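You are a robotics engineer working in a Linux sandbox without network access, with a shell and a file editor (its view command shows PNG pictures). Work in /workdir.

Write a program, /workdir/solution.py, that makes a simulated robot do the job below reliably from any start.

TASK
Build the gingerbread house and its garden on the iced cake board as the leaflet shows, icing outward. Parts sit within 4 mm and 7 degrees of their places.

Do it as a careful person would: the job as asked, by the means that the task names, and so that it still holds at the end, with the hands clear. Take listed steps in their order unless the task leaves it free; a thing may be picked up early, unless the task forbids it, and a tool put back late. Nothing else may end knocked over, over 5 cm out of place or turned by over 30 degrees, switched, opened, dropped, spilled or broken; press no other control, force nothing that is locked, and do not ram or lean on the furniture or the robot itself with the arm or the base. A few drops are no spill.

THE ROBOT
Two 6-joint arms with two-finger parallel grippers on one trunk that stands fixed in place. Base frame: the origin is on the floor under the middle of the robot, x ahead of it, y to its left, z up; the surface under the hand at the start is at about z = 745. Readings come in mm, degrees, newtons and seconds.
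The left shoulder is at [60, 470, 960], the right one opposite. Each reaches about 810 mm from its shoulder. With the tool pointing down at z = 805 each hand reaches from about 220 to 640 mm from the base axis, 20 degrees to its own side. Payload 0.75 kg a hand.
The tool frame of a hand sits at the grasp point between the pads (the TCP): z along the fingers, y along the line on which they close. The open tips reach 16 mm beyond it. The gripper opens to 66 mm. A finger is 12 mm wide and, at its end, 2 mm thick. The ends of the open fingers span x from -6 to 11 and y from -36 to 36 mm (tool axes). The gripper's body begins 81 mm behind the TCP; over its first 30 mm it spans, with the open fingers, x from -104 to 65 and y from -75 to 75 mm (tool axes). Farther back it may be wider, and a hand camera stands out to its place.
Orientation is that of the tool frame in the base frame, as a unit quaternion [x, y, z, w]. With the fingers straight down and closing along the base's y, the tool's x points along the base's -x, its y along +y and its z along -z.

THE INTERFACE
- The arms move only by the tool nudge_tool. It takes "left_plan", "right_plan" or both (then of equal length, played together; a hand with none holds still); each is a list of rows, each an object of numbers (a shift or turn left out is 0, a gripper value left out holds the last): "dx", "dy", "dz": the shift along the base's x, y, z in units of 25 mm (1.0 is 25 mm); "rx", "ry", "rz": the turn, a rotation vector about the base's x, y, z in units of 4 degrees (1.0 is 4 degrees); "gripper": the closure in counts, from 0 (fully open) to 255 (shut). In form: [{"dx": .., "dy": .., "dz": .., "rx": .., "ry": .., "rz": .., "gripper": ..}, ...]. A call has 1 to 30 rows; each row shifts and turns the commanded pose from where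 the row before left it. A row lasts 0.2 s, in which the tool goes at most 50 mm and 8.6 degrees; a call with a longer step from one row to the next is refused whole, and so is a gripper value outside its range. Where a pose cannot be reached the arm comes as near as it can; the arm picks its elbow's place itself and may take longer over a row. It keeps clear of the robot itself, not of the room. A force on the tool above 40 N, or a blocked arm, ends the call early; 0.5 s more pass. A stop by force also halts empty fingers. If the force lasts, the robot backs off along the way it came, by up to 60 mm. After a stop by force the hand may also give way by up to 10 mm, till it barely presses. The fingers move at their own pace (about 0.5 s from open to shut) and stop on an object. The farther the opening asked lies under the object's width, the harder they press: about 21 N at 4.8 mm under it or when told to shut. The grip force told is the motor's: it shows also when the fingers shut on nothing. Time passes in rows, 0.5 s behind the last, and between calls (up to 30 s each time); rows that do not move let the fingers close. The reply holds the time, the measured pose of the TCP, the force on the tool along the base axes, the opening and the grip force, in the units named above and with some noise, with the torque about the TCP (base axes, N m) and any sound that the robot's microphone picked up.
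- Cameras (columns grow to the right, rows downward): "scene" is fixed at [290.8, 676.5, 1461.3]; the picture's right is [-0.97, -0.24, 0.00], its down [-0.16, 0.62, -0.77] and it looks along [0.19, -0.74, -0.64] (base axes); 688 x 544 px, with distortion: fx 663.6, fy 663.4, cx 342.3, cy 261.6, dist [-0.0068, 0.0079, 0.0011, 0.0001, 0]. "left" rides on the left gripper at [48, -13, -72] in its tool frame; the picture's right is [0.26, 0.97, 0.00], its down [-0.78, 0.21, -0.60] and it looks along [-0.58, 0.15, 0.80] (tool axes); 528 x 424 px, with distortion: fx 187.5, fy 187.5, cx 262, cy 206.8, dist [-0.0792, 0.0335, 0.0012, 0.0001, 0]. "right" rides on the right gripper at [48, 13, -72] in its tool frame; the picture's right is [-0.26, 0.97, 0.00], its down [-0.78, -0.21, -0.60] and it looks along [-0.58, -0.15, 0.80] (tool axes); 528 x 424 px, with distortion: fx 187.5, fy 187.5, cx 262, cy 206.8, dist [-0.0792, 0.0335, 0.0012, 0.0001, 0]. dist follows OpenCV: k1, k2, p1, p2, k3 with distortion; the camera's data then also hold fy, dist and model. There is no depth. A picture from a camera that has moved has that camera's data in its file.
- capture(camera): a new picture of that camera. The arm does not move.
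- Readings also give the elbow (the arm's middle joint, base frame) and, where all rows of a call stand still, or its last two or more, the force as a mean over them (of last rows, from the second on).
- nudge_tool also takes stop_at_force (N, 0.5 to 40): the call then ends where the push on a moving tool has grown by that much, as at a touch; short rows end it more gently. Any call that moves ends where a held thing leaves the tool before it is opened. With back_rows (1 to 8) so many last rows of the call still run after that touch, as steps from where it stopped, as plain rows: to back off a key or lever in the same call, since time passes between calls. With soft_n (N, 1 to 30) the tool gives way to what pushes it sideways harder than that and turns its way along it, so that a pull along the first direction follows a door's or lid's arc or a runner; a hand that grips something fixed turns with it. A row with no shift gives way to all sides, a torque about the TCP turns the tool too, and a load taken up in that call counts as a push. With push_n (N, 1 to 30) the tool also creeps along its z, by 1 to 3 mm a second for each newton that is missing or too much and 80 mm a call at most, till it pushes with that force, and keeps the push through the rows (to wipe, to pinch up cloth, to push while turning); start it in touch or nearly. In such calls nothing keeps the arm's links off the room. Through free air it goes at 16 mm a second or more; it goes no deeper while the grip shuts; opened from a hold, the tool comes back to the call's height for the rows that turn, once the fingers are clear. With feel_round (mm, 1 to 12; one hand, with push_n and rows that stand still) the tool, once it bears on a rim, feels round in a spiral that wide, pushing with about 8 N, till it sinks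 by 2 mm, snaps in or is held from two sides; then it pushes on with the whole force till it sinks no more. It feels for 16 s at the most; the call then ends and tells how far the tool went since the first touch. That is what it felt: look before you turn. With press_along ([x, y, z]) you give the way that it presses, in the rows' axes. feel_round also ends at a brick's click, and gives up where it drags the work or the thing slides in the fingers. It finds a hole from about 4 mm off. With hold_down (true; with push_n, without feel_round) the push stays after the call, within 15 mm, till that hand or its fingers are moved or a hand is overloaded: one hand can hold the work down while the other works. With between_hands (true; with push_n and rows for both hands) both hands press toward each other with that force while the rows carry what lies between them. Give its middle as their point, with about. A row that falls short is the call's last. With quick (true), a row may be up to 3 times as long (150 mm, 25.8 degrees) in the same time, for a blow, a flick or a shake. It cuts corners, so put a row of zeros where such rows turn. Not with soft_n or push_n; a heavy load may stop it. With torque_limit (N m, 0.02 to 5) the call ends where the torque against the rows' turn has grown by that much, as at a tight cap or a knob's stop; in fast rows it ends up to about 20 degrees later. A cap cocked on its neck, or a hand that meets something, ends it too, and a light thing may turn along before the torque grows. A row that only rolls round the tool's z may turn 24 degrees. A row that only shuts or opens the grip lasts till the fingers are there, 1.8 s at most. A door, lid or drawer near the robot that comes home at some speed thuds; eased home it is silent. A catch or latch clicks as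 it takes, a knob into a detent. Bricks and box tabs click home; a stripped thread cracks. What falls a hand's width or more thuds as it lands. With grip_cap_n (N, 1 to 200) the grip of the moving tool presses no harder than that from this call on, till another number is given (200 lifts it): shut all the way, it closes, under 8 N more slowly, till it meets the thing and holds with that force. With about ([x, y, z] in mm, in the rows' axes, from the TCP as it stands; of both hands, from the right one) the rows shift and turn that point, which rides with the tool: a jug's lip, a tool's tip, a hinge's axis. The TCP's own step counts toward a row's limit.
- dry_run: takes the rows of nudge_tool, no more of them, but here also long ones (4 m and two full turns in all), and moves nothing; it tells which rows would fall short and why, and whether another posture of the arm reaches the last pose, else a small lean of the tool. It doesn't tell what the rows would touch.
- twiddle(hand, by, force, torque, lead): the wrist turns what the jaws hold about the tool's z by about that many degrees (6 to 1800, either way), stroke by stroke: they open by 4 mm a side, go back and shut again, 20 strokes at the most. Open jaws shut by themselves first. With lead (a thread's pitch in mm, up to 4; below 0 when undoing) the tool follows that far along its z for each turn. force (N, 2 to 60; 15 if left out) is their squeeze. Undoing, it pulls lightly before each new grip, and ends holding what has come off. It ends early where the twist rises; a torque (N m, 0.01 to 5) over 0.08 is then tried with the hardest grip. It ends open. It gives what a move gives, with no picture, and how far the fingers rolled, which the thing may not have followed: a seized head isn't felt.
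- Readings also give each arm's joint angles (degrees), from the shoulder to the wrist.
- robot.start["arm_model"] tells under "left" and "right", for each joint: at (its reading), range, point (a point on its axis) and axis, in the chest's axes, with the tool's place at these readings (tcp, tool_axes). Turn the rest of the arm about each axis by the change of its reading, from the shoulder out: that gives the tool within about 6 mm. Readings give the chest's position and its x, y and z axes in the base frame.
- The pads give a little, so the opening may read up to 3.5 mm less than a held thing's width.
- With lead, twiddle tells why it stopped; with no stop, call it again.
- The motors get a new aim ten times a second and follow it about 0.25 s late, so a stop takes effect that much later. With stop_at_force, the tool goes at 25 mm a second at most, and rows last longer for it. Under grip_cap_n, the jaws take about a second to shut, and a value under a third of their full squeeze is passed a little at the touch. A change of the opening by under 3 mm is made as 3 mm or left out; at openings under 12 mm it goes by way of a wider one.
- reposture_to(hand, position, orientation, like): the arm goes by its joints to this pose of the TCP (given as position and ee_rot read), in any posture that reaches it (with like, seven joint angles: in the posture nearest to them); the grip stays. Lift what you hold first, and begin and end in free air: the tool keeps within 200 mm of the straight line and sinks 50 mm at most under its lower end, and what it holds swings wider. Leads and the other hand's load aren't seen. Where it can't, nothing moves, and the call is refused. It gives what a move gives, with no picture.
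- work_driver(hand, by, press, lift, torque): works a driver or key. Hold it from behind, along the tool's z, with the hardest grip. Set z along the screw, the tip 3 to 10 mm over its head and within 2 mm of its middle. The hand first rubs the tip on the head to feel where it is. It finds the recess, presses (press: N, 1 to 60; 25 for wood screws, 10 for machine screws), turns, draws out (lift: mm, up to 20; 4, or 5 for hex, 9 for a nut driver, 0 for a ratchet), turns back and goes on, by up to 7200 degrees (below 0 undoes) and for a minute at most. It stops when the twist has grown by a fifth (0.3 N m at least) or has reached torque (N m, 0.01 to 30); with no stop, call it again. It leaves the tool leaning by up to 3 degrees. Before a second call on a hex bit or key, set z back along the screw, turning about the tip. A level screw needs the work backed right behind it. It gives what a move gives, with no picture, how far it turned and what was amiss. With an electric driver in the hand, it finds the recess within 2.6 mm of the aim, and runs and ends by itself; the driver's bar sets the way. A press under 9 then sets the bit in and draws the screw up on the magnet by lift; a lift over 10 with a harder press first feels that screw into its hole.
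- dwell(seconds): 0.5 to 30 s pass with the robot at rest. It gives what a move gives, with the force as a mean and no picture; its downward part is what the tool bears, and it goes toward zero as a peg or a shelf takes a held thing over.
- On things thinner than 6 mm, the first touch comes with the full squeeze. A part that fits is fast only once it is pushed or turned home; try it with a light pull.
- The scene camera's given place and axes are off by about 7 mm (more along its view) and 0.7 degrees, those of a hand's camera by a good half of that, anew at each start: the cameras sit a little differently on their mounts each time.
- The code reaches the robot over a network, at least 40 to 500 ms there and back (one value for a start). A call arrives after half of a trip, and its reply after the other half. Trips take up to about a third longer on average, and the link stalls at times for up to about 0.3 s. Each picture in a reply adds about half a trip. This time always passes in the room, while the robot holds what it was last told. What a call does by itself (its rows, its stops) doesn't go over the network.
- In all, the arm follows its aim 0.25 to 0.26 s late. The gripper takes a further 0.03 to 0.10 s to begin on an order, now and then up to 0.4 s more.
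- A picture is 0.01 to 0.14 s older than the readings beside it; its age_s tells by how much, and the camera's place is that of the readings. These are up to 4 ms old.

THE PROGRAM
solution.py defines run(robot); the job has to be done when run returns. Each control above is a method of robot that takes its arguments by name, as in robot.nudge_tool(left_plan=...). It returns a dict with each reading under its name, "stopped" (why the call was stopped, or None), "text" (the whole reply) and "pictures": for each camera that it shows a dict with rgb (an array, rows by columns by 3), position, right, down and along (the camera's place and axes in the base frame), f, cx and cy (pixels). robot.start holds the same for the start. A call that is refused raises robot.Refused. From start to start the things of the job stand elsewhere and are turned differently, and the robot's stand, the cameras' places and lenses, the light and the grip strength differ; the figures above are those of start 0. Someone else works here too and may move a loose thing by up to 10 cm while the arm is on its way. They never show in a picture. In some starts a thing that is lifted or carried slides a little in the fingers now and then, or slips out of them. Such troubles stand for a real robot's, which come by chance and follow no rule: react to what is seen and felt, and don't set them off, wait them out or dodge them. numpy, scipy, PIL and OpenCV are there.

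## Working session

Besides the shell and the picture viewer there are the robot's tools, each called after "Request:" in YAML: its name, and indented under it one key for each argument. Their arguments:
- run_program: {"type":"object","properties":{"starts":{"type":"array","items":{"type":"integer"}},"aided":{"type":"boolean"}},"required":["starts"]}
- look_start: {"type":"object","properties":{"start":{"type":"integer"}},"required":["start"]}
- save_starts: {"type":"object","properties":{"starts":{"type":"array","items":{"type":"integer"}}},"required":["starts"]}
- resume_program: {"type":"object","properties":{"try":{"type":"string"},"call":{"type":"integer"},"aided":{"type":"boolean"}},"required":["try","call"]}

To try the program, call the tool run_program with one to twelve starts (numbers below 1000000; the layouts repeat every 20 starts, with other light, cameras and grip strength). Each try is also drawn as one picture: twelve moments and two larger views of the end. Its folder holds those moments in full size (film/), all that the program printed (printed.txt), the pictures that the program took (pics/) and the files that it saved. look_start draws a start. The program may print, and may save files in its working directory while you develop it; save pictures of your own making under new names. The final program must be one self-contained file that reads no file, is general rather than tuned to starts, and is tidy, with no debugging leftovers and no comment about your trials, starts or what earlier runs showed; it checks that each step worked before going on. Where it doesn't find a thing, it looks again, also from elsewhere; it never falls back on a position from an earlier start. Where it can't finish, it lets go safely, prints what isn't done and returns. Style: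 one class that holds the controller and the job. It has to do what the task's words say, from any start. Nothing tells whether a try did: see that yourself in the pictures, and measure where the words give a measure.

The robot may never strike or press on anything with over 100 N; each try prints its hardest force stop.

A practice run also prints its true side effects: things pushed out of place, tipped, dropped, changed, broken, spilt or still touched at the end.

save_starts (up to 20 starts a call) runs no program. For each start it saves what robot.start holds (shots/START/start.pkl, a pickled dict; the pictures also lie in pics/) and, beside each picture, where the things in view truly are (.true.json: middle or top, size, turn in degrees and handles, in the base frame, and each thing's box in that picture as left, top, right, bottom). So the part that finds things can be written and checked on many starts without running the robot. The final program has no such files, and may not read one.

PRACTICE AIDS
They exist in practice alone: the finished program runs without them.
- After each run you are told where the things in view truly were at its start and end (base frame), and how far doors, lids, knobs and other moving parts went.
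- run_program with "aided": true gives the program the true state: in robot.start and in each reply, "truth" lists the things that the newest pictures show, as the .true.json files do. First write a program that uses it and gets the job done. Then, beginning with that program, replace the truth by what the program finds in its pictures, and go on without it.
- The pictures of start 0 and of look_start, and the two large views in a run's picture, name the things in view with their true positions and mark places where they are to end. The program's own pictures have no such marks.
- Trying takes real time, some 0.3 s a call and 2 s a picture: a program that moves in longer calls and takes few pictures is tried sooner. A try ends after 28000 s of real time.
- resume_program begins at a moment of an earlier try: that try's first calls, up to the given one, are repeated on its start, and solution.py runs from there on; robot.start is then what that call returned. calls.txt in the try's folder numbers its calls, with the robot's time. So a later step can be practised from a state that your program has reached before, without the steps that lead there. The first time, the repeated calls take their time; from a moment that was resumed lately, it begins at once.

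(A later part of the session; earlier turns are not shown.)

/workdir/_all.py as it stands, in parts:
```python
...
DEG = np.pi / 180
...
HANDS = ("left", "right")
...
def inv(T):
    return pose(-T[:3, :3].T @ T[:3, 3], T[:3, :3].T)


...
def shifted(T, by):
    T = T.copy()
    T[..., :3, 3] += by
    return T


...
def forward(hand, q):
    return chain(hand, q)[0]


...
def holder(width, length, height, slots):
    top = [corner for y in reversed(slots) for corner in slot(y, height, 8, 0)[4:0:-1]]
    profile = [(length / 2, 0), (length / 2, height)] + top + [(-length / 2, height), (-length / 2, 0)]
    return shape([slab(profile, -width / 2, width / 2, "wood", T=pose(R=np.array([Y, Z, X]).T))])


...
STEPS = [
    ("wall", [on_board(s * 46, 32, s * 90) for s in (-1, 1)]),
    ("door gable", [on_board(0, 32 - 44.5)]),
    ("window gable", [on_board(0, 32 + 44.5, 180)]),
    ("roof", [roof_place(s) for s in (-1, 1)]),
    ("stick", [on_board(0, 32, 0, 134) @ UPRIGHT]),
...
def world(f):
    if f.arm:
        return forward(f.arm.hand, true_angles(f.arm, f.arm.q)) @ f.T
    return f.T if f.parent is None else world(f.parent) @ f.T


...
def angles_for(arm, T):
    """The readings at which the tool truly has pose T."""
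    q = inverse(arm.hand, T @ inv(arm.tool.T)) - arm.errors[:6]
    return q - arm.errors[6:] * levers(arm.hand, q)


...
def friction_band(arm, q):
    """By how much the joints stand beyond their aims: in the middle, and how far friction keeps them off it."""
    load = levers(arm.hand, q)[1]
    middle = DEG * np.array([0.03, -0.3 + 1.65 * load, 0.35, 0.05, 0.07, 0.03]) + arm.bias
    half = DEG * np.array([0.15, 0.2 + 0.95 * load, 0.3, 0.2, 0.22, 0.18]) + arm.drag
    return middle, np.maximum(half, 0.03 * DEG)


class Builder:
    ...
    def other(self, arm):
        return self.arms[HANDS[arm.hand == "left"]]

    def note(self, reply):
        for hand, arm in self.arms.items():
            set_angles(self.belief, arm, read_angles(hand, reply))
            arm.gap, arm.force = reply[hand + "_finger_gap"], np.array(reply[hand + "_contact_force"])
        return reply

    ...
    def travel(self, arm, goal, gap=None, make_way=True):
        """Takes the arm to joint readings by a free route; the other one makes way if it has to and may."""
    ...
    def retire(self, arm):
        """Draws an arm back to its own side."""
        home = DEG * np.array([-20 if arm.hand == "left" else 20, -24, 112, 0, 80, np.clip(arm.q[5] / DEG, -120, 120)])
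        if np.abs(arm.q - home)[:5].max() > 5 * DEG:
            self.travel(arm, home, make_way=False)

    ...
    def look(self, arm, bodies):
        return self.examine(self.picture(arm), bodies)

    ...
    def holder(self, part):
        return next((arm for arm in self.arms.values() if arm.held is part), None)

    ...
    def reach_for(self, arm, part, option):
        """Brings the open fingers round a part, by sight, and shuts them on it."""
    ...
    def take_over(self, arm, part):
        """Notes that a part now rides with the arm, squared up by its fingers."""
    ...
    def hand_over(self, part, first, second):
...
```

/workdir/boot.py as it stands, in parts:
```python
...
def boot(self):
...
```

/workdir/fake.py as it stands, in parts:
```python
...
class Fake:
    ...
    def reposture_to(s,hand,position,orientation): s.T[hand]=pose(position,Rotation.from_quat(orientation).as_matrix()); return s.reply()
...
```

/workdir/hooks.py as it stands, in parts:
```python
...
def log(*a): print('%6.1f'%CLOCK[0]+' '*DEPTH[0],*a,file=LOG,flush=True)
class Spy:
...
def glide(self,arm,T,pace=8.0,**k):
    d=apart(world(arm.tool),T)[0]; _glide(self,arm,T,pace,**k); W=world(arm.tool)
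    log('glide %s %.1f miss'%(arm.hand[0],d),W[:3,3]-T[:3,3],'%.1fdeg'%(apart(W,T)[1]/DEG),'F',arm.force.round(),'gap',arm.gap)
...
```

```bash
cd /workdir && cat src/f_plan.py src/fb_route.py
```

```text
# ---------------------------------------------------------------- planning
# A grasp is the tool's pose in the part's frame. An option is a grasp by one hand at one pose of the part.

PINCH = np.array([4.3, 0, 11.0])  # the middle of the finger tips' contact, in the tool's frame
PLAY = 9.0  # how much wider than a part the fingers open
HANDOVER_COST = 2.0


def crowd(solids, floor=TABLE):
    return Record(solids=solids, floor=floor, Ti=np.array([inv(s.T) for s in solids]).reshape(-1, 4, 4),
                  boxes=np.array([s.form.box for s in solids]).reshape(-1, 2, 3).transpose(1, 0, 2))


def slack(movers, things, enough=4.0):
    """By how much the movers keep more than their margins from the table and the things, up to enough."""
    least = enough
    for mover in movers:
        form = mover.form
        least = min(least, np.min(form.balls[:, :3] @ mover.T[2, :3] - form.balls[:, 3]) + mover.T[2, 3] - things.floor - mover.margin)
        T = things.Ti @ mover.T
        rough = box_distance(things.boxes, T[:, :3, :3] @ form.middle + T[:, :3, 3]) - form.radius - mover.margin
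        for k in np.argsort(rough):
            if least < -12 or rough[k] >= least:
                break
            least = room_between(things.solids[k].form, form, T[k], least + mover.margin) - mover.margin
    return least


def strain(arm, tools):
    """What it costs an arm to take tool poses: nothing at ease, and infinitely much out of reach."""
    spare = leeway(inverse(arm.hand, tools) - arm.errors[:6]) / DEG
    cost = np.sum(np.square(np.maximum(1 - spare / [10, 8, 22, 25, 22, 12], 0)) * [1, 1, 2.5, 1, 2, 1], -1)
    return np.where(spare.min(-1) > 0, cost, np.inf)


def sample_grasps(kind, rng, count=2500):
    """Random grasps of a kind of part: their poses, the widths that they grip, their depths and their own costs."""
    form = kind.form
    n = count * 12 if form.slabs else count
    angle, spin, sense = rng.uniform(-np.pi, np.pi, (3, n))
    width, cost = np.full(n, float(kind.width)), np.zeros(n)
    if form.slabs:
        across, along = np.outer(np.sign(sense), Y), np.outer(np.sin(angle), X) - np.outer(np.cos(angle), Z)
        touch = rng.uniform(*form.box, (n, 3)) * [1, 0, 1]
    else:
        across = np.outer(np.cos(spin), X) + np.outer(np.sin(spin), Y)
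        if form is STICK:
            angle = np.sign(angle) * np.pi / 2 + sense / 3.0
        else:
            angle = angle / 2
        along = np.cross(across, Z) * np.sin(angle)[:, None] - np.outer(np.cos(angle), Z)
        touch = kind.centre + (np.outer(rng.uniform(-45, 45, n), Z) - along * 1.5 if form is STICK else along * 0.5)
    G = poses(touch, across, along) @ pose(-PINCH)
    depth = np.full(n, kind.width / 2 + 5.0)
    if form.slabs:
        def within(x, z):
            return distance(form, G[:, :3, :3] @ (x, 0, z) + G[:, :3, 3]) < -1
        G = G[within(4, 15) & ~within(4, -40)]
        G = G[within(-0.5, 14) & within(9, 14) & within(4, 7)][:count]
        width = width[:len(G)]
        inner = np.array([within(x, z) for z in range(-35, 6, 5) for x in (0.2 * z - 4, 12 - 0.2 * z)])
        depth = 55 - 5 * (np.argmax(np.r_[inner, np.ones((1, len(G)))], 0) // 2)
        cost = 0.12 * np.sum(~inner[-6:], 0) + depth / 100
    elif form is STICK:
        depth = 6 / np.abs(np.sin(angle)) + 8
    lever = G[:, :3, :3] @ PINCH + G[:, :3, 3] - kind.centre
    return Record(G=G, width=width, depth=depth, lever=lever, cost=cost + np.linalg.norm(lever, axis=1) / 120)


def symmetries(kind):
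    """The turns of a part that leave it as it is."""
    if kind.form.slabs:
        return np.array([flat(0, 0, angle, 0) for angle in ((0,) if kind.colour == "ginger" else (0, np.pi))])
    spins = np.array([flat(0, 0, angle, 0) for angle in np.arange(30) * 12 * DEG])
    return np.r_[spins, spins @ pose(R=rot(X * np.pi))] if kind.form is STICK else spins


def backed(tool, by):
    return shifted(tool, -tool[..., :3, 2] * np.asarray(by)[..., None])


def make_offer(arm, kind, grasps, T, way, rise):
    """The costs for an arm of the grasps on a part at each of the poses T, from which it is to rise along way."""
    tools = T[:, None] @ grasps.G
    cost = np.max([strain(arm, t) for t in (tools, shifted(tools, way * rise), backed(tools, grasps.depth + 14))], 0)
    torque = np.linalg.norm(np.cross(grasps.lever @ T[:, :3, :3].transpose(0, 2, 1), way), axis=-1)
    cost = cost + grasps.cost + 0.8 * (1 + tools[..., 2, 2]) + torque / 70
    if not kind.form.slabs:
        cost = np.where(np.abs(tools[..., 2, 1]) < 0.45, cost + 3 * np.abs(tools[..., 2, 1]), np.inf)
    return Record(arm=arm, kind=kind, grasps=grasps, T=T, way=way, rise=rise, tools=tools, cost=cost, checked={})


def clearance_cost(offer, turn, g, things):
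    """What the nearness of other things adds to the cost of an option."""
    if (turn, g) not in offer.checked:
        hand, grasps, tool = offer.arm.hand, offer.grasps, offer.tools[turn, g]
        wide, back = grasps.width[g] + PLAY, grasps.depth[g] + 14
        least = 4.0
        for T, gap in ((tool, wide), (backed(tool, back), wide), (backed(tool, back / 2), wide),
                       (shifted(tool, offer.way * offer.rise), grasps.width[g]), (shifted(tool, offer.way * offer.rise / 2), grasps.width[g])):
            least = slack(hand_solids(hand, T, gap) + arm_solids(hand, inverse(hand, T))[:1], things, least)
            if least < 0:
                break
        if least >= 0:
            least = min(least, room_between(PALMS[hand], offer.kind.form, inv(grasps.G[g]), 10) - 6)
        offer.checked[turn, g] = np.square(1 - least / 4) * 1.2 if least >= 0 else np.inf
    return offer.checked[turn, g]


def option(offer, turn, g, cost):
    grasps = offer.grasps
    return Record(hand=offer.arm.hand, G=grasps.G[g], width=grasps.width[g], depth=grasps.depth[g], T=offer.T[turn], cost=cost)


def families(cost, tools, lever):
    """The usable options in families of like grasps, the cheapest first; of each family, ever dearer members."""
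    turn, g = np.nonzero(np.isfinite(cost))
    order = np.argsort(cost[turn, g])
    turn, g = turn[order], g[order]
    traits = np.c_[tools[turn, g, :3, 2] * 2.6, tools[turn, g, :3, 1] * 0.8, lever[g] / 45].round().astype(int)
    _, first, family = np.unique((traits + 8) @ 16 ** np.arange(9), return_index=True, return_inverse=True)
    for k in np.argsort(first):
        members = np.flatnonzero(family == k)
        members = members[np.unique(np.geomspace(1, len(members), 9).astype(int)) - 1]
        yield list(zip(turn[members], g[members]))


def free_options(offer, things, wanted=40):
    """A varied choice of an offer's options that touch nothing, cheapest first."""
    found = []
    for family in itertools.islice(families(offer.cost, offer.tools, offer.grasps.lever), 3 * wanted):
        for turn, g in family:
            if np.isfinite(clearance_cost(offer, turn, g, things)):
                found.append(option(offer, turn, g, offer.cost[turn, g] + clearance_cost(offer, turn, g, things)))
                break
        if len(found) == wanted:
            break
    return sorted(found, key=lambda o: o.cost)


def direct_options(take, give, things, limit=np.inf):
    """The cheapest pair of options found that take and give a part with one grasp, or None."""
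    cost, best = take.cost + give.cost, None
    for family in itertools.islice(families(cost, give.tools, give.grasps.lever), 100):
        for turn, g in family:
            if cost[turn, g] < limit - 0.1 and np.isfinite(clearance_cost(take, 0, g, things)):
                total = cost[turn, g] + clearance_cost(take, 0, g, things) + clearance_cost(give, turn, g, things)
                if total < limit:
                    limit, best = total, [option(take, 0, g, 0), option(give, turn, g, total)]
    return best


def hands_fit(first, second):
    """Whether the second hand can take a part that the first one holds, and the first one can leave it then."""
    tips = [apply(o.G, PINCH) for o in (first, second)]
    if first.G[:3, 2] @ second.G[:3, 2] > 0.6 or np.linalg.norm(tips[0] - tips[1]) < 16:
        return False
    for still, mover in ((first, second), (second, first)):
        things = crowd(hand_solids(still.hand, still.G, still.width + PLAY), -np.inf)
        for back in (0, mover.depth + 14):
            movers = hand_solids(mover.hand, backed(mover.G, back), mover.width + PLAY)
            if slack(movers[2:], things, 15) < 15 or slack(movers[:2], things, 5) < 5:
                return False
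    return True


def meeting_pose(arms, first, second, things, rng, count=3000):
    """A pose of the part in free air at which both hands have their grasps with ease, or None."""
    T = np.tile(np.eye(4), (count, 1, 1))
    T[:, :3, :3] = Rotation.random(count, random_state=rng).as_matrix()
    T[:, :3, 3] = rng.uniform((320, -90, 930), (450, 90, 1040), (count, 3)) - T[:, :3, :3] @ apply(second.G, PINCH)
    cost = 0
    for o in (first, second):
        cost = cost + strain(arms[o.hand], T @ o.G) + strain(arms[o.hand], backed(T @ o.G, o.depth + 45)) + (1 + (T @ o.G)[:, 2, 2]) ** 2
    for k in np.argsort(cost)[:12]:
        if np.isfinite(cost[k]):
            hands = [hand_solids(o.hand, T[k] @ o.G, 66) for o in (first, second)]
            limbs = [arm_solids(o.hand, inverse(o.hand, T[k] @ o.G)) for o in (first, second)]
            if min(slack(sum(hands + limbs, []), things, 25), slack(limbs[0], crowd(limbs[1] + hands[1]), 25),
                   slack(limbs[1], crowd(hands[0]), 25)) >= 25:
                return T[k]
    return None


def relay_options(arms, kind, takes, gives, things, rng):
    """The cheapest chain of options found that passes a part from hand to hand, once or twice, or None."""
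    def link(first, second):
        if hands_fit(first, second):
            return meeting_pose(arms, first, second, things, rng)
        return None

    pairs = sorted(itertools.product(takes, gives), key=lambda p: p[0].cost + p[1].cost + HANDOVER_COST * (p[0].hand == p[1].hand))
    grasps, tried = sample_grasps(kind, rng, 400), 0
    for first, last in pairs:
        chain_ = [first, last]
        if first.hand == last.hand:
            tried += 1
            if tried > 8:
                continue
            other = HANDS[first.hand == "left"]
            facing = np.maximum(grasps.G[:, :3, 2] @ first.G[:3, 2], grasps.G[:, :3, 2] @ last.G[:3, 2])
            middles = (Record(hand=other, G=grasps.G[g], width=grasps.width[g], depth=grasps.depth[g])
                       for g in np.argsort(grasps.cost + 3 * np.maximum(facing, -0.1))[:40])
            chain_.insert(1, next((m for m in middles if hands_fit(first, m) and hands_fit(m, last)
                                   and room_between(PALMS[other], kind.form, inv(m.G), 10) > 6), None))
            if chain_[1] is None:
                continue
        meetings = [link(a, b) for a, b in zip(chain_, chain_[1:])]
        if all(T is not None for T in meetings):
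            chain_ = [first] + [Record(**vars(o), meeting=T) for o, T in zip(chain_[1:], meetings)]
            chain_[-1].cost += first.cost + HANDOVER_COST * len(meetings)
            return chain_
    return None


# ---------------------------------------------------------------- routes and viewpoints

# The robot's stand, and the end of the table that belongs to other work.
BOUNDS = [solid(shape(hulls=[block(*box, 400)]), np.eye(4)) for box in ((-200, 185, -700, 700, 0, 845), (200, 900, -1200, -640, 700, 810))]


def carried_solids(arm, q):
    """An arm at readings q with what it holds."""
    q = true_angles(arm, q)
    tool = forward(arm.hand, q) @ arm.tool.T
    held = [solid(arm.held.form, tool @ arm.held.T, arm.held.colour, arm.held)] if arm.held else []
    return held + hand_solids(arm.hand, tool, arm.gap) + arm_solids(arm.hand, q)


def stride(hand, q0, q1):
    """About how far the hand's farthest points go between two sets of joint angles."""
    shift, turn = apart(forward(hand, q0), forward(hand, q1))
    return max(shift + 110 * turn, 130 * np.abs(q1 - q0).max())


def find_route(arm, goal, things, rng, keep=16.0):
    """Joint angles from where the arm is to the goal, between which it moves freely, or None."""
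    def room(q):
        return slack(carried_solids(arm, q), things, 45)

    def free(a, b):
        length, s = stride(arm.hand, nodes[a], nodes[b]) * 1.15, 0.0
        while s < length:
            need = min([keep] + [spare - 1.5 + 0.22 * way for end, spare in enumerate(ends) for k, way in ((a, s), (b, length - s)) if k == end])
            over = room(nodes[a] + (nodes[b] - nodes[a]) * s / length) - need
            if over < 0:
                return False
            s += over + max(need / 2, 4)
        return True

    nodes = [arm.q, goal]
    ends = [room(q) for q in nodes]
    if ends[1] < -1:
        return None
    for tool in [forward(arm.hand, q) for q in nodes]:
        toward = unit((SHOULDER[arm.hand] - tool[:3, 3]) * [1, 1, 0])
        moves = [Z * 45, Z * 90, Z * 150, Z * 90 + toward * 50, Z * 160 + toward * 90, -tool[:3, 2] * 45, Z * 50 - tool[:3, 2] * 80]
        nodes += [inverse(arm.hand, shifted(tool, move)) for move in moves]
    for _ in range(24):
        q = nodes[0] + (goal - nodes[0]) * rng.uniform(0, 1) + rng.normal(0, 12 * DEG, 6)
        nodes.append(q - rng.uniform(0, 35 * DEG) * np.array([0, 1, -0.4, 0, 0, 0]))
    nodes = nodes[:2] + [q for q in nodes[2:] if leeway(q).min() > 0 and room(q) > keep]
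    lengths = np.array([[stride(arm.hand, a, b) + 40 for a in nodes] for b in nodes])
    cleared = set()
    for _ in range(70):
        before = dijkstra(lengths, indices=1, return_predecessors=True)[1]
        if before[0] < 0:
            break
        path = [0]
        while path[-1] != 1:
            path.append(before[path[-1]])
        for a, b in zip(path, path[1:]):
            if (a, b) not in cleared and not free(a, b):
                lengths[a, b] = lengths[b, a] = np.inf
                break
            cleared.add((a, b))
        else:
            return [nodes[k] for k in path[1:]]
    return None


def viewpoints(arm, target, rng, near=130, far=330, count=1500):
    """Readings at which the arm's camera has the target point in sight, with what each costs, cheapest first."""
    azimuth, rise, roll = rng.uniform((-np.pi, 15 * DEG, -np.pi), (np.pi, 80 * DEG, np.pi), (count, 3)).T
    reach = rng.uniform(near, far, count)
    out = np.c_[np.cos(azimuth) * np.cos(rise), np.sin(azimuth) * np.cos(rise), np.sin(rise)]
    along = unit(rng.normal(0, 0.2, (count, 3)) - out)
    side = unit(np.cross(along, Z))
    down = np.cross(along, side) * np.cos(roll)[:, None] + side * np.sin(roll)[:, None]
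    tools = poses(target + out * reach[:, None], down, along) @ inv(arm.camera.T)
    q = inverse(arm.hand, tools) - arm.errors[:6]
    cost = strain(arm, tools) + reach / 150 + 0.25 * np.abs(q - arm.q) @ [1, 1, 1, 1, 1, 0.7]
    return [(q[k], cost[k]) for k in np.argsort(cost) if np.isfinite(cost[k])]


def foreseen_doubt(belief, view, bodies, scene, f, other, points):
    """The doubt that would be left between two frames after a picture from the view."""
    view.T = world(view.frame)
    groups = [edges for edges in (visible_edges(view, body, scene, 7) for body in bodies) if len(edges.uv) > 2]
    kept = belief.P
    if groups:
        for edges in groups:
            edges.found, edges.merit = edges.uv, np.ones(len(edges.uv))
        J = np.concatenate([relative_sensitivity(belief, edges.body, view.frame) for edges in groups])
        H, PJ = block_diag(*[edge_equations(view, edges, 1.5)[0] for edges in groups]), belief.P @ J.T
        belief.P = kept - PJ @ np.linalg.solve(H @ J @ PJ + np.eye(len(H)), H) @ PJ.T
    left = doubt(belief, f, other, points)
    belief.P = kept
    return left
```

```bash
cd /workdir && cat src/g_robot.py src/h_job.py; cat hooks.py exp.py build.py; cut -c1-200 boot.py | head -60
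```

```text
# ---------------------------------------------------------------- the controller and the job

class Setback(Exception):
    """A step did not work out; the job goes on from what is then seen and held."""


def read_angles(hand, reply):
    """An arm's joint angles, refined by the finer readings of its tool's and its elbow's places."""
    q = np.delete(reply[hand + "_joint angles"], 2) * JOINT_SIGN[hand] * DEG
    T, points, axes = chain(hand, q)
    fine = 0.04 * DEG
    J = np.r_[np.cross(axes, T[:3, 3] - points).T / 0.05, np.cross(axes, points[2] - points).T * [1, 1, 0, 0, 0, 0] / 0.1,
              axes.T / fine, np.eye(6) / fine]
    turn = rotvec(Rotation.from_quat(reply[hand + "_ee_rot"]).as_matrix() @ T[:3, :3].T)
    miss = np.r_[(reply[hand + "_position"] - T[:3, 3]) / 0.05, (reply[hand + "_elbow"] - points[2]) / 0.1, turn / fine, np.zeros(6)]
    return q + np.linalg.lstsq(J, miss, rcond=None)[0]


def friction_band(arm, q):
    """By how much the joints stand beyond their aims: in the middle, and how far friction keeps them off it."""
    load = levers(arm.hand, q)[1]
    middle = DEG * np.array([0.03, -0.3 + 1.65 * load, 0.35, 0.05, 0.07, 0.03]) + arm.bias
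    half = DEG * np.array([0.15, 0.2 + 0.95 * load, 0.3, 0.2, 0.22, 0.18]) + arm.drag
    return middle, np.maximum(half, 0.03 * DEG)


class Builder:
    def __init__(self, robot):
        self.robot, self.rng, self.belief = robot, np.random.default_rng(0), new_belief()
        self.arms, self.bodies, self.board = {}, [], None
        for hand in HANDS:
            view, q = make_view(robot.start["pictures"][hand]), read_angles(hand, robot.start)
            mount = inv(forward(hand, q)) @ view.T
            arm = self.arms[hand] = new_arm(self.belief, hand, q, mount)
            vars(arm).update(given_mount=mount, lens=view, gap=robot.start[hand + "_finger_gap"], held=None, aim=None,
                             bias=np.zeros(6), drag=np.zeros(6), grip_cap=200)
            view.frame = arm.camera
            fingers = [new_frame(self.belief, pose(Y * side * arm.gap / 2), six(0, 0), arm.tool, form=FINGERS[side], colour="finger")
                       for side in (-1, 1)]
            fit(self.belief, view, fingers, list, blurs=(9, 6, 4, 2.5, 1.5))

    # ---- moving

    def other(self, arm):
        return self.arms[HANDS[arm.hand == "left"]]

    def note(self, reply):
        for hand, arm in self.arms.items():
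            set_angles(self.belief, arm, read_angles(hand, reply))
            arm.gap, arm.force = reply[hand + "_finger_gap"], np.array(reply[hand + "_contact_force"])
        return reply

    def take_aim(self, arm):
        """Sets the arm's aim afresh, where it is not known."""
        arm.aim = arm.q - friction_band(arm, arm.q)[0]
        T = forward(arm.hand, arm.aim)
        self.note(self.robot.reposture_to(hand=arm.hand, position=T[:3, 3].tolist(),
                                          orientation=Rotation.from_matrix(T[:3, :3]).as_quat().tolist()))

    def send(self, arm, aims, gap=None, **more):
        """Plays joint aims as rows, one or more for each."""
        rows, T = [], forward(arm.hand, arm.aim)
        for aim in aims:
            goal = forward(arm.hand, aim)
            step = np.r_[(goal[:3, 3] - T[:3, 3]) / 25, rotvec(goal[:3, :3] @ T[:3, :3].T) / (4 * DEG)]
            count = int(max(np.linalg.norm(step[:3]), np.linalg.norm(step[3:])) / 1.95) + 1
            rows += [dict(zip(("dx", "dy", "dz", "rx", "ry", "rz"), (step / count).tolist())) for _ in range(count)]
            T = goal
        if gap is not None:
            rows[0]["gripper"] = int(np.clip(round((65.9 - gap) / 0.2555), 0, 255)) if gap > 0 else 255
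        arm.aim = aims[-1]
        for first in range(0, len(rows), 30):
            reply = self.note(self.robot.nudge_tool(**{arm.hand + "_plan": rows[first:first + 30]}, **more))
            if reply["stopped"]:
                self.take_aim(arm)
                raise Setback(f"the {arm.hand} arm was stopped: {reply['stopped']}")

    def follow(self, arm, path, gap=None, free=True):
        """Moves along joint readings, aiming ahead by what friction holds back; in free air, learns how much that is."""
        if arm.aim is None:
            self.take_aim(arm)
        aims, start, last, sense = [], arm.q, arm.q, np.zeros(6)
        for q in path:
            moving = np.abs(q - last) > 0.025 * DEG
            turned = np.where(moving, np.sign(q - last), sense)
            if not aims or np.any((turned != sense) & (np.abs(q - last) > 0.5 * DEG)):
                middle, half = friction_band(arm, last)
                aims.append(last - middle + half * turned)
            start = np.where(turned != sense, last, start)
            sense, last = turned, np.where(moving, q, last)
            middle, half = friction_band(arm, q)
            aims.append(last - middle + half * sense)
        self.send(arm, aims + aims[-1:] * 2 + [last - middle] * free, gap)
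        if free:
            miss = np.where(np.abs(last - start) > 0.1 * DEG, np.clip(arm.q - last, -DEG, DEG), 0)
            arm.bias, arm.drag = arm.bias + 0.6 * miss, arm.drag - 0.2 * sense * miss

    def glide(self, arm, T, pace=8.0, **more):
        """Moves the tool straight to pose T, by about pace mm in a row."""
        start = world(arm.tool)
        shift, turn = apart(start, T)
        count = int((shift + 110 * turn) / pace) + 1
        path = [angles_for(arm, between(start, T, k / count)) for k in range(1, count + 1)]
        if min(leeway(q).min() for q in path) < -7 * DEG:
            raise Setback(f"the {arm.hand} arm does not reach")
        self.follow(arm, path, **more)

    def settle(self, arm, T, within=0.8, pace=8.0):
        """Brings the tool to pose T, correcting till it is that near."""
        for _ in range(4):
            shift, turn = apart(world(arm.tool), T)
            if shift + 45 * turn < within:
                break
            self.glide(arm, T, pace)

    def travel(self, arm, goal, gap=None, make_way=True):
        """Takes the arm to joint readings by a free route; the other one makes way if it has to and may."""
        other = self.other(arm)
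        if make_way and slack(carried_solids(arm, goal), crowd(carried_solids(other, other.q), -np.inf), 35) < 35:
            self.retire(other)
        if gap is not None and gap > arm.gap + 1:
            self.set_gap(arm, gap)
        route = find_route(arm, goal, self.obstacles(arm), self.rng)
        if route is None and make_way:
            self.retire(other)
        for keep in (16, 7):
            route = route or find_route(arm, goal, self.obstacles(arm), self.rng, keep)
        if route is None:
            raise Setback(f"no free way for the {arm.hand} arm")
        path = []
        for a, b in zip([arm.q] + route, route):
            shift, turn = apart(forward(arm.hand, a), forward(arm.hand, b))
            count = int(max(shift / 32, max(turn, np.abs(b - a).max()) / (6 * DEG))) + 2
            share = np.arange(1, count + 1) / count
            path += list(a + np.outer(share - 0.35 * np.sin(2 * np.pi * share) / (2 * np.pi), b - a))
        self.follow(arm, path, gap)

    def retire(self, arm):
        """Draws an arm back to its own side."""
        home = DEG * np.array([-20 if arm.hand == "left" else 20, -24, 112, 0, 80, np.clip(arm.q[5] / DEG, -120, 120)])
        if np.abs(arm.q - home)[:5].max() > 5 * DEG:
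            self.travel(arm, home, make_way=False)

    def set_gap(self, arm, gap, cap=200):
        """Opens or shuts the fingers while the arm stands still."""
        if arm.aim is None:
            self.take_aim(arm)
        more = {"grip_cap_n": cap} if cap != arm.grip_cap else {}
        arm.grip_cap = cap
        self.send(arm, [arm.aim] * (2 if cap == 200 else 7), gap, **more)

    # ---- seeing

    def solids(self, without=()):
        return [solid(body.form, world(body), body.colour, body) for body in self.bodies
                if not any(body is left_out for left_out in without)]

    def scene(self):
        loose = self.solids([arm.held for arm in self.arms.values()])
        return loose + [part for arm in self.arms.values() for part in carried_solids(arm, arm.q)]

    def obstacles(self, arm):
        other = self.other(arm)
        return crowd(self.solids([arm.held, other.held]) + carried_solids(other, other.q) + BOUNDS)

    def picture(self, arm):
        view = make_view(self.robot.capture(camera=arm.hand)["pictures"][arm.hand])
        set_angles(self.belief, arm, inverse(arm.hand, view.T @ inv(arm.given_mount)))
        view.frame, view.T = arm.camera, world(arm.camera)
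        return view

    def examine(self, view, bodies):
        """Fits bodies to a view; one whose outline is not found keeps its pose. Tells for each whether it was found."""
        verdicts, bodies = {}, list(bodies)
        while bodies:
            kept = snapshot(self.belief)
            view.T = world(view.frame)
            spread = max(doubt(self.belief, body, view.frame, body.form.box) * view.K[0, 0]
                         / np.linalg.norm(apply(world(body), body.form.middle) - view.T[:3, 3]) for body in bodies)
            blurs = [blur for blur in (10, 7, 5, 3.5, 2.5, 1.5) if blur < spread] if spread > 4 else ()
            groups = fit(self.belief, view, bodies, self.scene, (8, 4, 2.5) if spread > 1.5 else (4, 2.5), blurs)
            shares = []
            for body in bodies:
                good, sought = support(groups, body)
                body.sighting = good, sought
                shares.append(good / sought if sought >= 10 else 1)
                verdicts[id(body)] = None if sought < 10 else shares[-1] >= 0.5
            if min(shares) >= 0.5:
                break
            restore(self.belief, kept)
            del bodies[int(np.argmin(shares))]
        view.T = world(view.frame)
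        return list(verdicts.values())

    def look(self, arm, bodies):
        return self.examine(self.picture(arm), bodies)

    def watch(self, arm, bodies, f, other, points, keep_off=(), good=0.6):
        """Takes an arm to where its camera tells best how frame f lies against the other; keeps it off some solids."""
        def left_at(q):
            kept, before = snapshot(self.belief), arm.q
            set_angles(self.belief, arm, q)
            left = foreseen_doubt(self.belief, arm.lens, bodies, self.scene(), f, other, points)
            arm.q = before
            restore(self.belief, kept)
            return left

        things = crowd(self.obstacles(arm).solids + list(keep_off))
        target = apply(world(f), np.mean(points, 0))
        choices = [(left_at(arm.q) / good, None)] if slack(carried_solids(arm, arm.q), things, 20) >= 20 else []
        if not choices or choices[0][0] > 1:
            for q, cost in viewpoints(arm, target, self.rng)[:150]:
                if all(p is None or stride(arm.hand, p, q) > 90 for _, p in choices) and slack(carried_solids(arm, q), things, 28) >= 28:
                    choices.append((left_at(q) / good + 0.1 * cost, q))
                    if len(choices) > 12:
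                        break
        if not choices:
            raise Setback(f"no place for the {arm.hand} camera")
        q = min(choices, key=lambda choice: choice[0])[1]
        if q is not None:
            self.travel(arm, q, make_way=False)

    # ---- handling

    def holder(self, part):
        return next((arm for arm in self.arms.values() if arm.held is part), None)

    def company(self, part, reach=130):
        """The part and the things near it."""
        middle = apply(world(part), part.form.middle)
        return [part] + [body for body in self.bodies if body is not part and body.form is not LEAFLET
                         and box_distance(body.form.box, apply(inv(world(body)), middle)) < reach]

    def reach_for(self, arm, part, option):
        """Brings the open fingers round a part, by sight, and shuts them on it."""
        def tool(back):
            return backed(world(part) @ option.G, back)

        pinch, standoff = [apply(option.G, PINCH)], option.depth + 14
        if doubt(self.belief, part, arm.tool, pinch) > 3:
            self.watch(arm, self.company(part, 40), part, arm.tool, pinch, good=1.5)
            if not self.look(arm, self.company(part, 40))[0]:
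                raise Setback(f"the {part.name} is not where it was")
        self.travel(arm, angles_for(arm, tool(standoff + 6)), option.width + PLAY, self.holder(part) is None)
        self.glide(arm, tool(standoff))
        if self.look(arm, self.company(part, 40))[0] is False:
            raise Setback(f"the {part.name} is not where it was")
        self.settle(arm, tool(standoff), 1.5)
        self.glide(arm, tool(0), 5)
        self.settle(arm, tool(0), 1.0)
        self.set_gap(arm, 0, part.kind.grip)
        if not option.width - 4.5 < arm.gap < option.width + 2.5:
            self.let_go(arm, option)
            raise Setback(f"the fingers missed the {part.name}")

    def take_over(self, arm, part):
        """Notes that a part now rides with the arm, squared up by its fingers."""
        H = inv(world(arm.tool)) @ world(part)
        if part.form.slabs:
            H = pose(PINCH) @ pose(R=rot(np.cross(H[:3, 1], Y) * np.sign(H[1, 1]))) @ pose(-PINCH) @ H
        middle = apply(H, apply(inv(H), PINCH) * ([1, 0, 1] if part.form.slabs else Z) if part.form.slabs or part.form is STICK
                       else part.kind.centre)
        set_frame(self.belief, part, shifted(H, -Y * middle[1]), six(1.0, 1.5), arm.tool)
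        arm.held = part

    def let_go(self, arm, option):
        self.set_gap(arm, option.width + PLAY)
        self.glide(arm, backed(world(arm.tool), option.depth + 16), 6)

    def pick(self, part, option):
        arm = self.arms[option.hand]
        self.reach_for(arm, part, option)
        self.take_over(arm, part)
        self.glide(arm, shifted(world(arm.tool), Z * 34), 5)
        self.look(arm, [part])

    def hand_over(self, part, first, second):
        giver, taker = self.arms[first.hand], self.arms[second.hand]
        self.travel(giver, angles_for(giver, second.meeting @ inv(part.T)))
        self.reach_for(taker, part, second)
        self.take_over(taker, part)
        giver.held = None
        self.let_go(giver, first)
        self.look(taker, [part])

    def put(self, part, option):
        arm, kind = self.holder(part), part.kind
        spotter, place = self.other(arm), option.place
        base = [self.board] + [body for body in self.bodies if body.parent is self.board]

        def tool(height):
            return world(self.board) @ shifted(place, option.way * height) @ inv(part.T)

        def sight():
            self.look(arm, [part] + base)
            self.look(spotter, [part] + base)

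        self.travel(arm, angles_for(arm, tool(kind.clear + 22)))
        self.glide(arm, tool(kind.clear + 12))
        way_in = [s for height in (0, kind.clear) for s in hand_solids(arm.hand, tool(height), 30)]
        self.watch(spotter, [part] + base, part, self.board, kind.keys, way_in)
        sight()
        self.settle(arm, tool(kind.clear + 4), 1.0)
        if kind.clear > kind.engage:
            self.glide(arm, tool(kind.engage + 4), 5)
        sight()
        self.settle(arm, tool(kind.engage + 3), 0.8)
        self.glide(arm, tool(kind.drop), 3)
        if not kind.drop:
            self.glide(arm, tool(-3), 3, free=False)
        loosen(self.belief, part, six(1.0, 1.0))
        sight()
        hang(self.belief, part, self.board)
        arm.held = None
        self.let_go(arm, option)
        loosen(self.belief, part, six(1.5, 2.0))
        sight()

    # ---- planning

    def plan(self, part, place):
        """Options that bring a part to a place on the board, one for each grasp in turn."""
        kind, board = part.kind, world(self.board)
        things, grasps = crowd(self.solids([part]) + BOUNDS), sample_grasps(kind, self.rng)
        way = place[:3, :3] @ kind.way
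        seats = board @ shifted(place, way * kind.drop) @ symmetries(kind)
        takes = [make_offer(arm, kind, grasps, world(part)[None], Z, 34) for arm in self.arms.values()]
        gives = [make_offer(arm, kind, grasps, seats, board[:3, :3] @ way, kind.clear + 22) for arm in self.arms.values()]
        plans = [plan for plan in (direct_options(take, give, things) for take, give in zip(takes, gives)) if plan]
        if not plans or min(plan[-1].cost for plan in plans) > 5.5:
            takes, gives = ([o for offer in offers for o in free_options(offer, things)] for offers in (takes, gives))
            plans.append(relay_options(self.arms, kind, takes, gives, things, self.rng))
        if not any(plans):
            raise Setback(f"no grasp brings the {part.name} to its place")
        plan = min(filter(None, plans), key=lambda plan: plan[-1].cost)
        plan[-1].place, plan[-1].way = shifted(inv(board) @ plan[-1].T, -way * kind.drop), way
        return plan

    def install(self, part, place):
        plan = self.plan(part, place)
        self.pick(part, plan[0])
        for first, second in zip(plan, plan[1:]):
            if first.hand != second.hand:
                self.hand_over(part, first, second)
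        self.put(part, plan[-1])


# ======== development hooks (never in the final file)
import pickle, time, traceback
np.set_printoptions(precision=1,suppress=True,linewidth=190)
LOG=open('log.txt','w'); VIEWS=[]; CLOCK=[0.0]; DEPTH=[0]
def log(*a): print('%6.1f'%CLOCK[0]+' '*DEPTH[0],*a,file=LOG,flush=True)
class Spy:
    def __init__(s,r): s.r=r; s.start=r.start; s.Refused=r.Refused; s.n=0; s.truth=r.start.get('truth')
    def __getattr__(s,name):
        def call(**k):
            o=getattr(s.r,name)(**k); s.n+=1; CLOCK[0]=o.get('time_s',CLOCK[0]); s.truth=o.get('truth')
            if o.get('stopped'): log('STOPPED',o['stopped'])
            for l in o['text'].split('\n'):
                if not l.startswith(('time_s','left','right','chest','taken')): log('TEXT',l[:300])
            s.last=o if 'time_s' in o else getattr(s,'last',None)
            return o
        return call
def brief(x):
    if isinstance(x,Record): return getattr(x,'name',None) or getattr(x,'hand','?')
    if isinstance(x,list): return '['+','.join(brief(y) for y in x[:3])+']'
    if isinstance(x,np.ndarray): return str(x[:3,3]) if x.shape==(4,4) else ''
    return '%.3g'%x if isinstance(x,float) else str(x)[:12]
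def trace(name):
    f=getattr(Builder,name)
    def g(self,*a,**k):
        log(f'#{self.robot.n}',name,*[brief(x) for x in a]); DEPTH[0]+=1; t=time.process_time()
        try: return f(self,*a,**k)
        finally:
            DEPTH[0]-=1
            if time.process_time()-t>2 and name in('plan','watch','travel','survey'): log('(%s took %.1fs cpu)'%(name,time.process_time()-t))
    setattr(Builder,name,g)
_glide=Builder.glide
def glide(self,arm,T,pace=8.0,**k):
    d=apart(world(arm.tool),T)[0]; _glide(self,arm,T,pace,**k); W=world(arm.tool)
    log('glide %s %.1f miss'%(arm.hand[0],d),W[:3,3]-T[:3,3],'%.1fdeg'%(apart(W,T)[1]/DEG),'F',arm.force.round(),'gap',arm.gap)
Builder.glide=glide
_gap=Builder.set_gap
def set_gap(self,arm,gap,cap=200): _gap(self,arm,gap,cap); log('gap',arm.hand[0],gap,'->',arm.gap,'grip',self.robot.last[arm.hand+'_grasp_force'])
Builder.set_gap=set_gap
_examine=Builder.examine
def examine(self,view,bodies):
    before=[inv(world(view.frame))@world(b) for b in bodies]; r=_examine(self,view,bodies); s=[]
    for b,T,v in zip(bodies,before,r):
        if b.sighting[1]>=10: s.append('%s %d/%d%s %.1f'%(b.name[:9],*b.sighting,'' if v else '!',np.linalg.norm(apply(inv(view.T)@world(b),b.form.middle)-apply(T,b.form.middle))))
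    cam=next((h for h,a in self.arms.items() if a.camera is view.frame),'scene')
    log('V%d'%len(VIEWS),cam[0],'; '.join(s))
    VIEWS.append(dict(jpg=cv2.imencode('.png',view.rgb.astype('uint8'))[1],K=view.K,dist=view.dist,T=view.T,cam=cam,truth=self.robot.truth,call=self.robot.n,
        bodies=[(b.name,world(b)) for b in self.bodies],arms={h:(world(a.tool),a.gap,true_angles(a,a.q)) for h,a in self.arms.items()}))
    with open('views.pkl','ab') as f: pickle.dump(VIEWS[-1],f)
    VIEWS[-1]=None
    b=bodies[0]
    if getattr(b,'goal',None) is not None:
        e=offset(b.goal,inv(world(self.board))@world(b)); log('   off place',e[:3],e[3:]/DEG,'doubt %.1f'%doubt(self.belief,b,self.board,b.kind.keys))
    return r
Builder.examine=examine
_put=Builder.put
def put(self,part,option,*a,**k): part.goal=option.place; return _put(self,part,option,*a,**k)
Builder.put=put
_plan=Builder.plan
def plan(self,*a,**k):
    p=_plan(self,*a,**k)
    log('PLAN',' '.join('%s@%s tilt %.0f depth %.0f'%(o.hand[0],apply(o.G,PINCH).round(),np.arccos(-(getattr(o,'T',np.eye(4))@o.G)[2,2])/DEG,o.depth) for o in p),'cost %.1f'%p[-1].cost); return p
Builder.plan=plan
for n in 'install plan pick hand_over put watch travel retire survey'.split():
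    if hasattr(Builder,n): trace(n)
def run(robot):
    b=Builder(Spy(robot)); D=[]; a=b.arms['right']; b.retire(b.arms['left'])
    b.travel(a,DEG*np.array([40,35,62,10,70,20])); T=forward('right',a.aim)
    def rec(tag,o): D.append((tag,o['time_s'],read_angles('right',o),np.r_[o['right_contact_force'],o['right_wrist_torque']]))
    N=lambda rows,**k: robot.nudge_tool(right_plan=rows,**k)
    V={'zero':lambda s:N([{'dx':0.}]),'tiny':lambda s:N([{'dx':1e-6*s}]),'t.004':lambda s:N([{'dx':.004*s}]),'r.01':lambda s:N([{'rx':.01*s}]),
       'multi':lambda s:N([{'dx':.004*s}]*3+[{'dx':0.}]*2),'back':lambda s:N([{'dx':.02*s},{'dx':-.02*s}]),
       'repost':lambda s:robot.reposture_to(hand='right',position=(T[:3,3]+[.05*s,0,0]).tolist(),orientation=Rotation.from_matrix(T[:3,:3]).as_quat().tolist()),
       'stop':lambda s:N([{'dx':.004*s}],stop_at_force=30),'quick':lambda s:N([{'dx':.004*s}],quick=True),'about':lambda s:N([{'dx':.004*s}],about=[0,0,1]),
       'both':lambda s:N([{'dx':0.}],left_plan=[{'dx':.1*s}]),'grip':lambda s:N([{'gripper':20+20*s}]),'tq':lambda s:N([{'dx':.004*s}],torque_limit=4)}
    for k,f in V.items():
        for i in range(14):
            try: rec(k,f((-1)**i))
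            except Exception as e: print(k,e); break
    pickle.dump((D,a.aim),open('D.pkl','wb'))
import glob,sys
def source(extra=()): return ''.join(open(f).read() for f in sorted(glob.glob('/workdir/src/*.py'))+list(extra))
if __name__=='__main__':
    s=source(sys.argv[1:]); compile(s,'solution.py','exec'); open('/workdir/solution.py','w').write(s); print(len(s.splitlines()),'lines')
LAYOUTS={(506, -51): {'s': 0, 'B': [[0.998, 0.07, 0.0, 506.0], [-0.07, 0.998, 0.0, -51.0], [0.0, 0.0, 1.0, 758.0]], 'parts': [('wall', [[0.208, 0.978, 0.0, 429.0], [-0.978, 0.208, 0.0, 231.0], [0.0, 0
def boot(self):
    "aided stand-in for the finder"
    t=[t for t in self.robot.start['truth'] if t['name']=='iced cake board'][0]; L=LAYOUTS[tuple(map(int,t['centre'][:2]))]
    def M(a): T=np.r_[a,[[0,0,0,1]]]; return pose(T[:3,3],Rotation.from_matrix(T[:3,:3]).as_matrix())
    def add(name,T,sigma,form,colour,parent=None,**k):
        b=new_frame(self.belief,T if parent is None else inv(world(parent))@T,sigma,parent,name=name,form=form,colour=colour,**k); self.bodies.append(b); return b
    self.board=add('board',M(L['B']),six([2,2,1],[0,0,1]),BOARD,'icing'); H={}
    for (n,(form,items)),T in zip(HOLDERS.items(),L['racks']):
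        r=add(n,M(T),six([2,2,.3],[0,0,1]),form,'wood')
        for k,_ in items: H[k]=r
    add('leaflet',M(L['racks'][3]),six(0,0),LEAFLET,'white')
    for n,T in L['parts']:
        k=KINDS[n]; add(n,M(T),six([1,.5,.3],[1,.2,.3]) if n in H else six([1,1,1],[1,1,0]),k.form,k.colour,H.get(n),kind=k)
    return L['s']
```

View /workdir/start0/pics/000_scene.png

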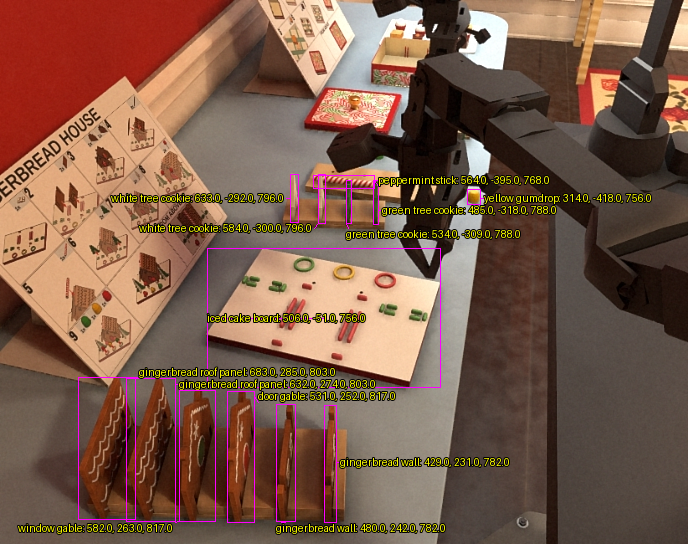

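```bash
cd /workdir && cat > exp.py <<'EOF'
def run(robot):
    b=Builder(Spy(robot)); s=boot(b); D=[]; rng=np.random.default_rng(s)
    def go(a,aim,tag):
        T=forward(a.hand,aim)
        try: o=b.note(b.robot.reposture_to(hand=a.hand,position=T[:3,3].tolist(),orientation=Rotation.from_matrix(T[:3,:3]).as_quat().tolist()))
        except robot.Refused as e: log('REFUSED',tag,str(e)[:300]); return False
        a.aim=aim; D.append((tag,a.hand,o['time_s'],aim,a.q,np.r_[o[a.hand+'_contact_force'],o[a.hand+'_wrist_torque']])); return True
    try:
        if s in (9,5):
            for hand in HANDS:
                a=b.arms[hand]; b.retire(b.other(a)); sg=1 if hand=='right' else -1
                for k,q in enumerate(([40,35,62,10,70,20],[30,10,90,-30,60,-50],[42,48,45,20,60,90])):
                    q=DEG*np.array(q)*[sg,1,1,sg,1,sg]
                    try: b.travel(a,q)
                    except Setback as e: log(e); continue
                    for i in range(30):
                        mid,half=friction_band(a,q)
                        go(a,q-mid+(half+0.5*DEG)*rng.uniform(-1,1,6),k)
        else:
            part=[p for p in b.bodies if p.name=='wall'][0]
            plan=b.plan(part,STEPS[0][1][0]); a=b.arms[plan[0].hand]
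            b.reach_for(a,part,plan[0])
            log('in rack, gripping',go(a,a.aim+0.0005,'rack'))
            b.take_over(a,part); b.glide(a,shifted(world(a.tool),Z*34),5); b.look(a,[part])
            log('lifted',go(a,a.aim+0.001,'lift'))
            for first, second in zip(plan, plan[1:]):
                if first.hand != second.hand: b.hand_over(part, first, second)
            a=b.holder(part); o=plan[-1]
            tool=lambda h: world(b.board)@shifted(o.place,Z*h)@inv(part.T)
            b.travel(a,angles_for(a,tool(30))); b.look(a,[part,b.board])
            for h in (20,14,12,10,8,6,4,2,0,-2,-4,-6,10,30):
                q=angles_for(a,tool(h)); mid,half=friction_band(a,q)
                ok=go(a,q-mid+half*np.sign(q-a.q),'h%d'%h); log(h,ok,world(a.tool)[:3,3]-tool(h)[:3,3],a.force)
    except Exception: log(traceback.format_exc())
    pickle.dump(D,open('D.pkl','wb'))
EOF
python build.py hooks.py boot.py exp.py
```

```text
1717 lines
```

Request:
run_program:
  starts: [9,5,0]
  aided: true

```text
start 9: the program ran to its end; ended at 194 s after 192 calls; force stops 0; side effects: none; picture: runs/010_start9/film.png
truly, at the start (base frame, mm): iced cake board middle [431.0, -3.0, 756.0], turned 2.0 degrees; gingerbread wall middle [339.0, 282.0, 782.0], turned -95.0 degrees; door gable middle [443.0, 272.0, 817.0], turned -95.0 degrees; gingerbread roof panel middle [546.0, 262.0, 803.0], turned -95.0 degrees; gingerbread wall middle [391.0, 277.0, 782.0], turned -95.0 degrees; window gable middle [495.0, 267.0, 817.0], turned -95.0 degrees; gingerbread roof panel middle [598.0, 257.0, 803.0], turned -95.0 degrees; green tree cookie middle [447.0, -259.0, 788.0], turned -95.0 degrees; white tree cookie middle [547.0, -268.0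, 796.0], turned -95.0 degrees; green tree cookie middle [497.0, -263.0, 788.0], turned -95.0 degrees; white tree cookie middle [597.0, -272.0, 796.0], turned -95.0 degrees; peppermint stick middle [486.0, -352.0, 768.0], turned -91.0 degrees; lollipop middle [551.0, -175.0, 753.0], turned -134.0 degrees; lollipop middle [337.0, -477.0, 753.0], turned -152.0 degrees; red gumdrop middle [409.0, -164.0, 756.0], turned 53.0 degrees; yellow gumdrop middle [300.0, -279.0, 756.0], turned -28.0 degrees
truly, at the end (base frame, mm): iced cake board middle [431.0, -3.0, 756.0], turned 2.0 degrees; gingerbread wall middle [339.0, 282.0, 782.0], turned -95.0 degrees; door gable middle [443.0, 272.0, 817.0], turned -95.0 degrees; gingerbread roof panel middle [546.0, 262.0, 803.0], turned -95.0 degrees; gingerbread wall middle [391.0, 277.0, 782.0], turned -95.0 degrees; window gable middle [495.0, 267.0, 817.0], turned -95.0 degrees; gingerbread roof panel middle [598.0, 257.0, 803.0], turned -95.0 degrees; green tree cookie middle [447.0, -259.0, 788.0], turned -95.0 degrees; white tree cookie middle [547.0, -268.0, 796.0], turned -95.0 degrees; green tree cookie middle [497.0, -263.0, 788.0], turned -95.0 degrees; white tree cookie middle [597.0, -272.0, 796.0], turned -95.0 degrees; peppermint stick middle [486.0, -352.0, 768.0], turned -91.0 degrees; lollipop middle [551.0, -175.0, 753.0], turned -134.0 degrees; lollipop middle [337.0, -477.0, 753.0], turned -152.0 degrees; red gumdrop middle [409.0, -164.0, 756.0], turned 53.0 degrees; yellow gumdrop middle [300.0, -279.0, 756.0], turned -28.0 degrees

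start 5: the program ran to its end; ended at 211 s after 192 calls; force stops 0; side effects: none; picture: runs/010_start5/film.png
truly, at the start (base frame, mm): iced cake board middle [452.0, 86.0, 756.0], turned -167.0 degrees; gingerbread wall middle [338.0, 312.0, 782.0], turned -84.0 degrees; door gable middle [442.0, 322.0, 817.0], turned -84.0 degrees; gingerbread roof panel middle [545.0, 332.0, 803.0], turned -84.0 degrees; gingerbread wall middle [390.0, 317.0, 782.0], turned -84.0 degrees; window gable middle [493.0, 327.0, 817.0], turned -84.0 degrees; gingerbread roof panel middle [597.0, 337.0, 803.0], turned -84.0 degrees; green tree cookie middle [448.0, -212.0, 788.0], turned -68.0 degrees; white tree cookie middle [541.0, -175.0, 796.0], turned -68.0 degrees; green tree cookie middle [495.0, -194.0, 788.0], turned -68.0 degrees; white tree cookie middle [588.0, -157.0, 796.0], turned -68.0 degrees; peppermint stick middle [457.0, -315.0, 768.0], turned -85.0 degrees; lollipop middle [724.0, -302.0, 753.0], turned -52.0 degrees; lollipop middle [300.0, -113.0, 753.0], turned 41.0 degrees; red gumdrop middle [518.0, -486.0, 756.0], turned 142.0 degrees; yellow gumdrop middle [426.0, -238.0, 756.0], turned 127.0 degrees
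truly, at the end (base frame, mm): iced cake board middle [452.0, 86.0, 756.0], turned -167.0 degrees; gingerbread wall middle [338.0, 312.0, 782.0], turned -84.0 degrees; door gable middle [442.0, 322.0, 817.0], turned -84.0 degrees; gingerbread roof panel middle [545.0, 332.0, 803.0], turned -84.0 degrees; gingerbread wall middle [390.0, 317.0, 782.0], turned -84.0 degrees; window gable middle [493.0, 327.0, 817.0], turned -84.0 degrees; gingerbread roof panel middle [597.0, 337.0, 803.0], turned -84.0 degrees; green tree cookie middle [448.0, -212.0, 788.0], turned -68.0 degrees; white tree cookie middle [541.0, -175.0, 796.0], turned -68.0 degrees; green tree cookie middle [495.0, -194.0, 788.0], turned -68.0 degrees; white tree cookie middle [588.0, -157.0, 796.0], turned -68.0 degrees; peppermint stick middle [457.0, -315.0, 768.0], turned -85.0 degrees; lollipop middle [724.0, -302.0, 753.0], turned -52.0 degrees; lollipop middle [300.0, -113.0, 753.0], turned 41.0 degrees; red gumdrop middle [518.0, -486.0, 756.0], turned 142.0 degrees; yellow gumdrop middle [426.0, -238.0, 756.0], turned 127.0 degrees

start 0: the program ran to its end; ended at 47 s after 32 calls; force stops 0; side effects: gh wall0 is still touched; picture: runs/010_start0/film.png
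truly, at the start (base frame, mm): iced cake board middle [506.0, -51.0, 756.0], turned -4.0 degrees; gingerbread wall middle [429.0, 231.0, 782.0], turned -78.0 degrees; door gable middle [531.0, 252.0, 817.0], turned -78.0 degrees; gingerbread roof panel middle [632.0, 274.0, 803.0], turned -78.0 degrees; gingerbread wall middle [480.0, 242.0, 782.0], turned -78.0 degrees; window gable middle [582.0, 263.0, 817.0], turned -78.0 degrees; gingerbread roof panel middle [683.0, 285.0, 803.0], turned -78.0 degrees; green tree cookie middle [485.0, -318.0, 788.0], turned -80.0 degrees; white tree cookie middle [584.0, -300.0, 796.0], turned -80.0 degrees; green tree cookie middle [534.0, -309.0, 788.0], turned -80.0 degrees; white tree cookie middle [633.0, -292.0, 796.0], turned -80.0 degrees; peppermint stick middle [564.0, -395.0, 768.0], turned -90.0 degrees; lollipop middle [364.0, -512.0, 753.0], turned -170.0 degrees; lollipop middle [420.0, -574.0, 753.0], turned 172.0 degrees; red gumdrop middle [350.0, -268.0, 756.0], turned 36.0 degrees; yellow gumdrop middle [314.0, -418.0, 756.0], turned 123.0 degrees
truly, at the end (base frame, mm): iced cake board middle [506.0, -51.0, 756.0], turned -4.0 degrees; gingerbread wall middle [462.0, -14.0, 816.0], turned -94.0 degrees; door gable middle [531.0, 252.0, 817.0], turned -78.0 degrees; gingerbread roof panel middle [632.0, 274.0, 803.0], turned -78.0 degrees; gingerbread wall middle [480.0, 242.0, 782.0], turned -78.0 degrees; window gable middle [582.0, 263.0, 817.0], turned -78.0 degrees; gingerbread roof panel middle [683.0, 285.0, 803.0], turned -78.0 degrees; green tree cookie middle [485.0, -318.0, 788.0], turned -80.0 degrees; white tree cookie middle [584.0, -300.0, 796.0], turned -80.0 degrees; green tree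 cookie middle [534.0, -309.0, 788.0], turned -80.0 degrees; white tree cookie middle [633.0, -292.0, 796.0], turned -80.0 degrees; peppermint stick middle [564.0, -395.0, 768.0], turned -90.0 degrees; lollipop middle [364.0, -512.0, 753.0], turned -170.0 degrees; lollipop middle [420.0, -574.0, 753.0], turned 172.0 degrees; red gumdrop middle [350.0, -268.0, 756.0], turned 36.0 degrees; yellow gumdrop middle [314.0, -418.0, 756.0], turned 123.0 degrees
```

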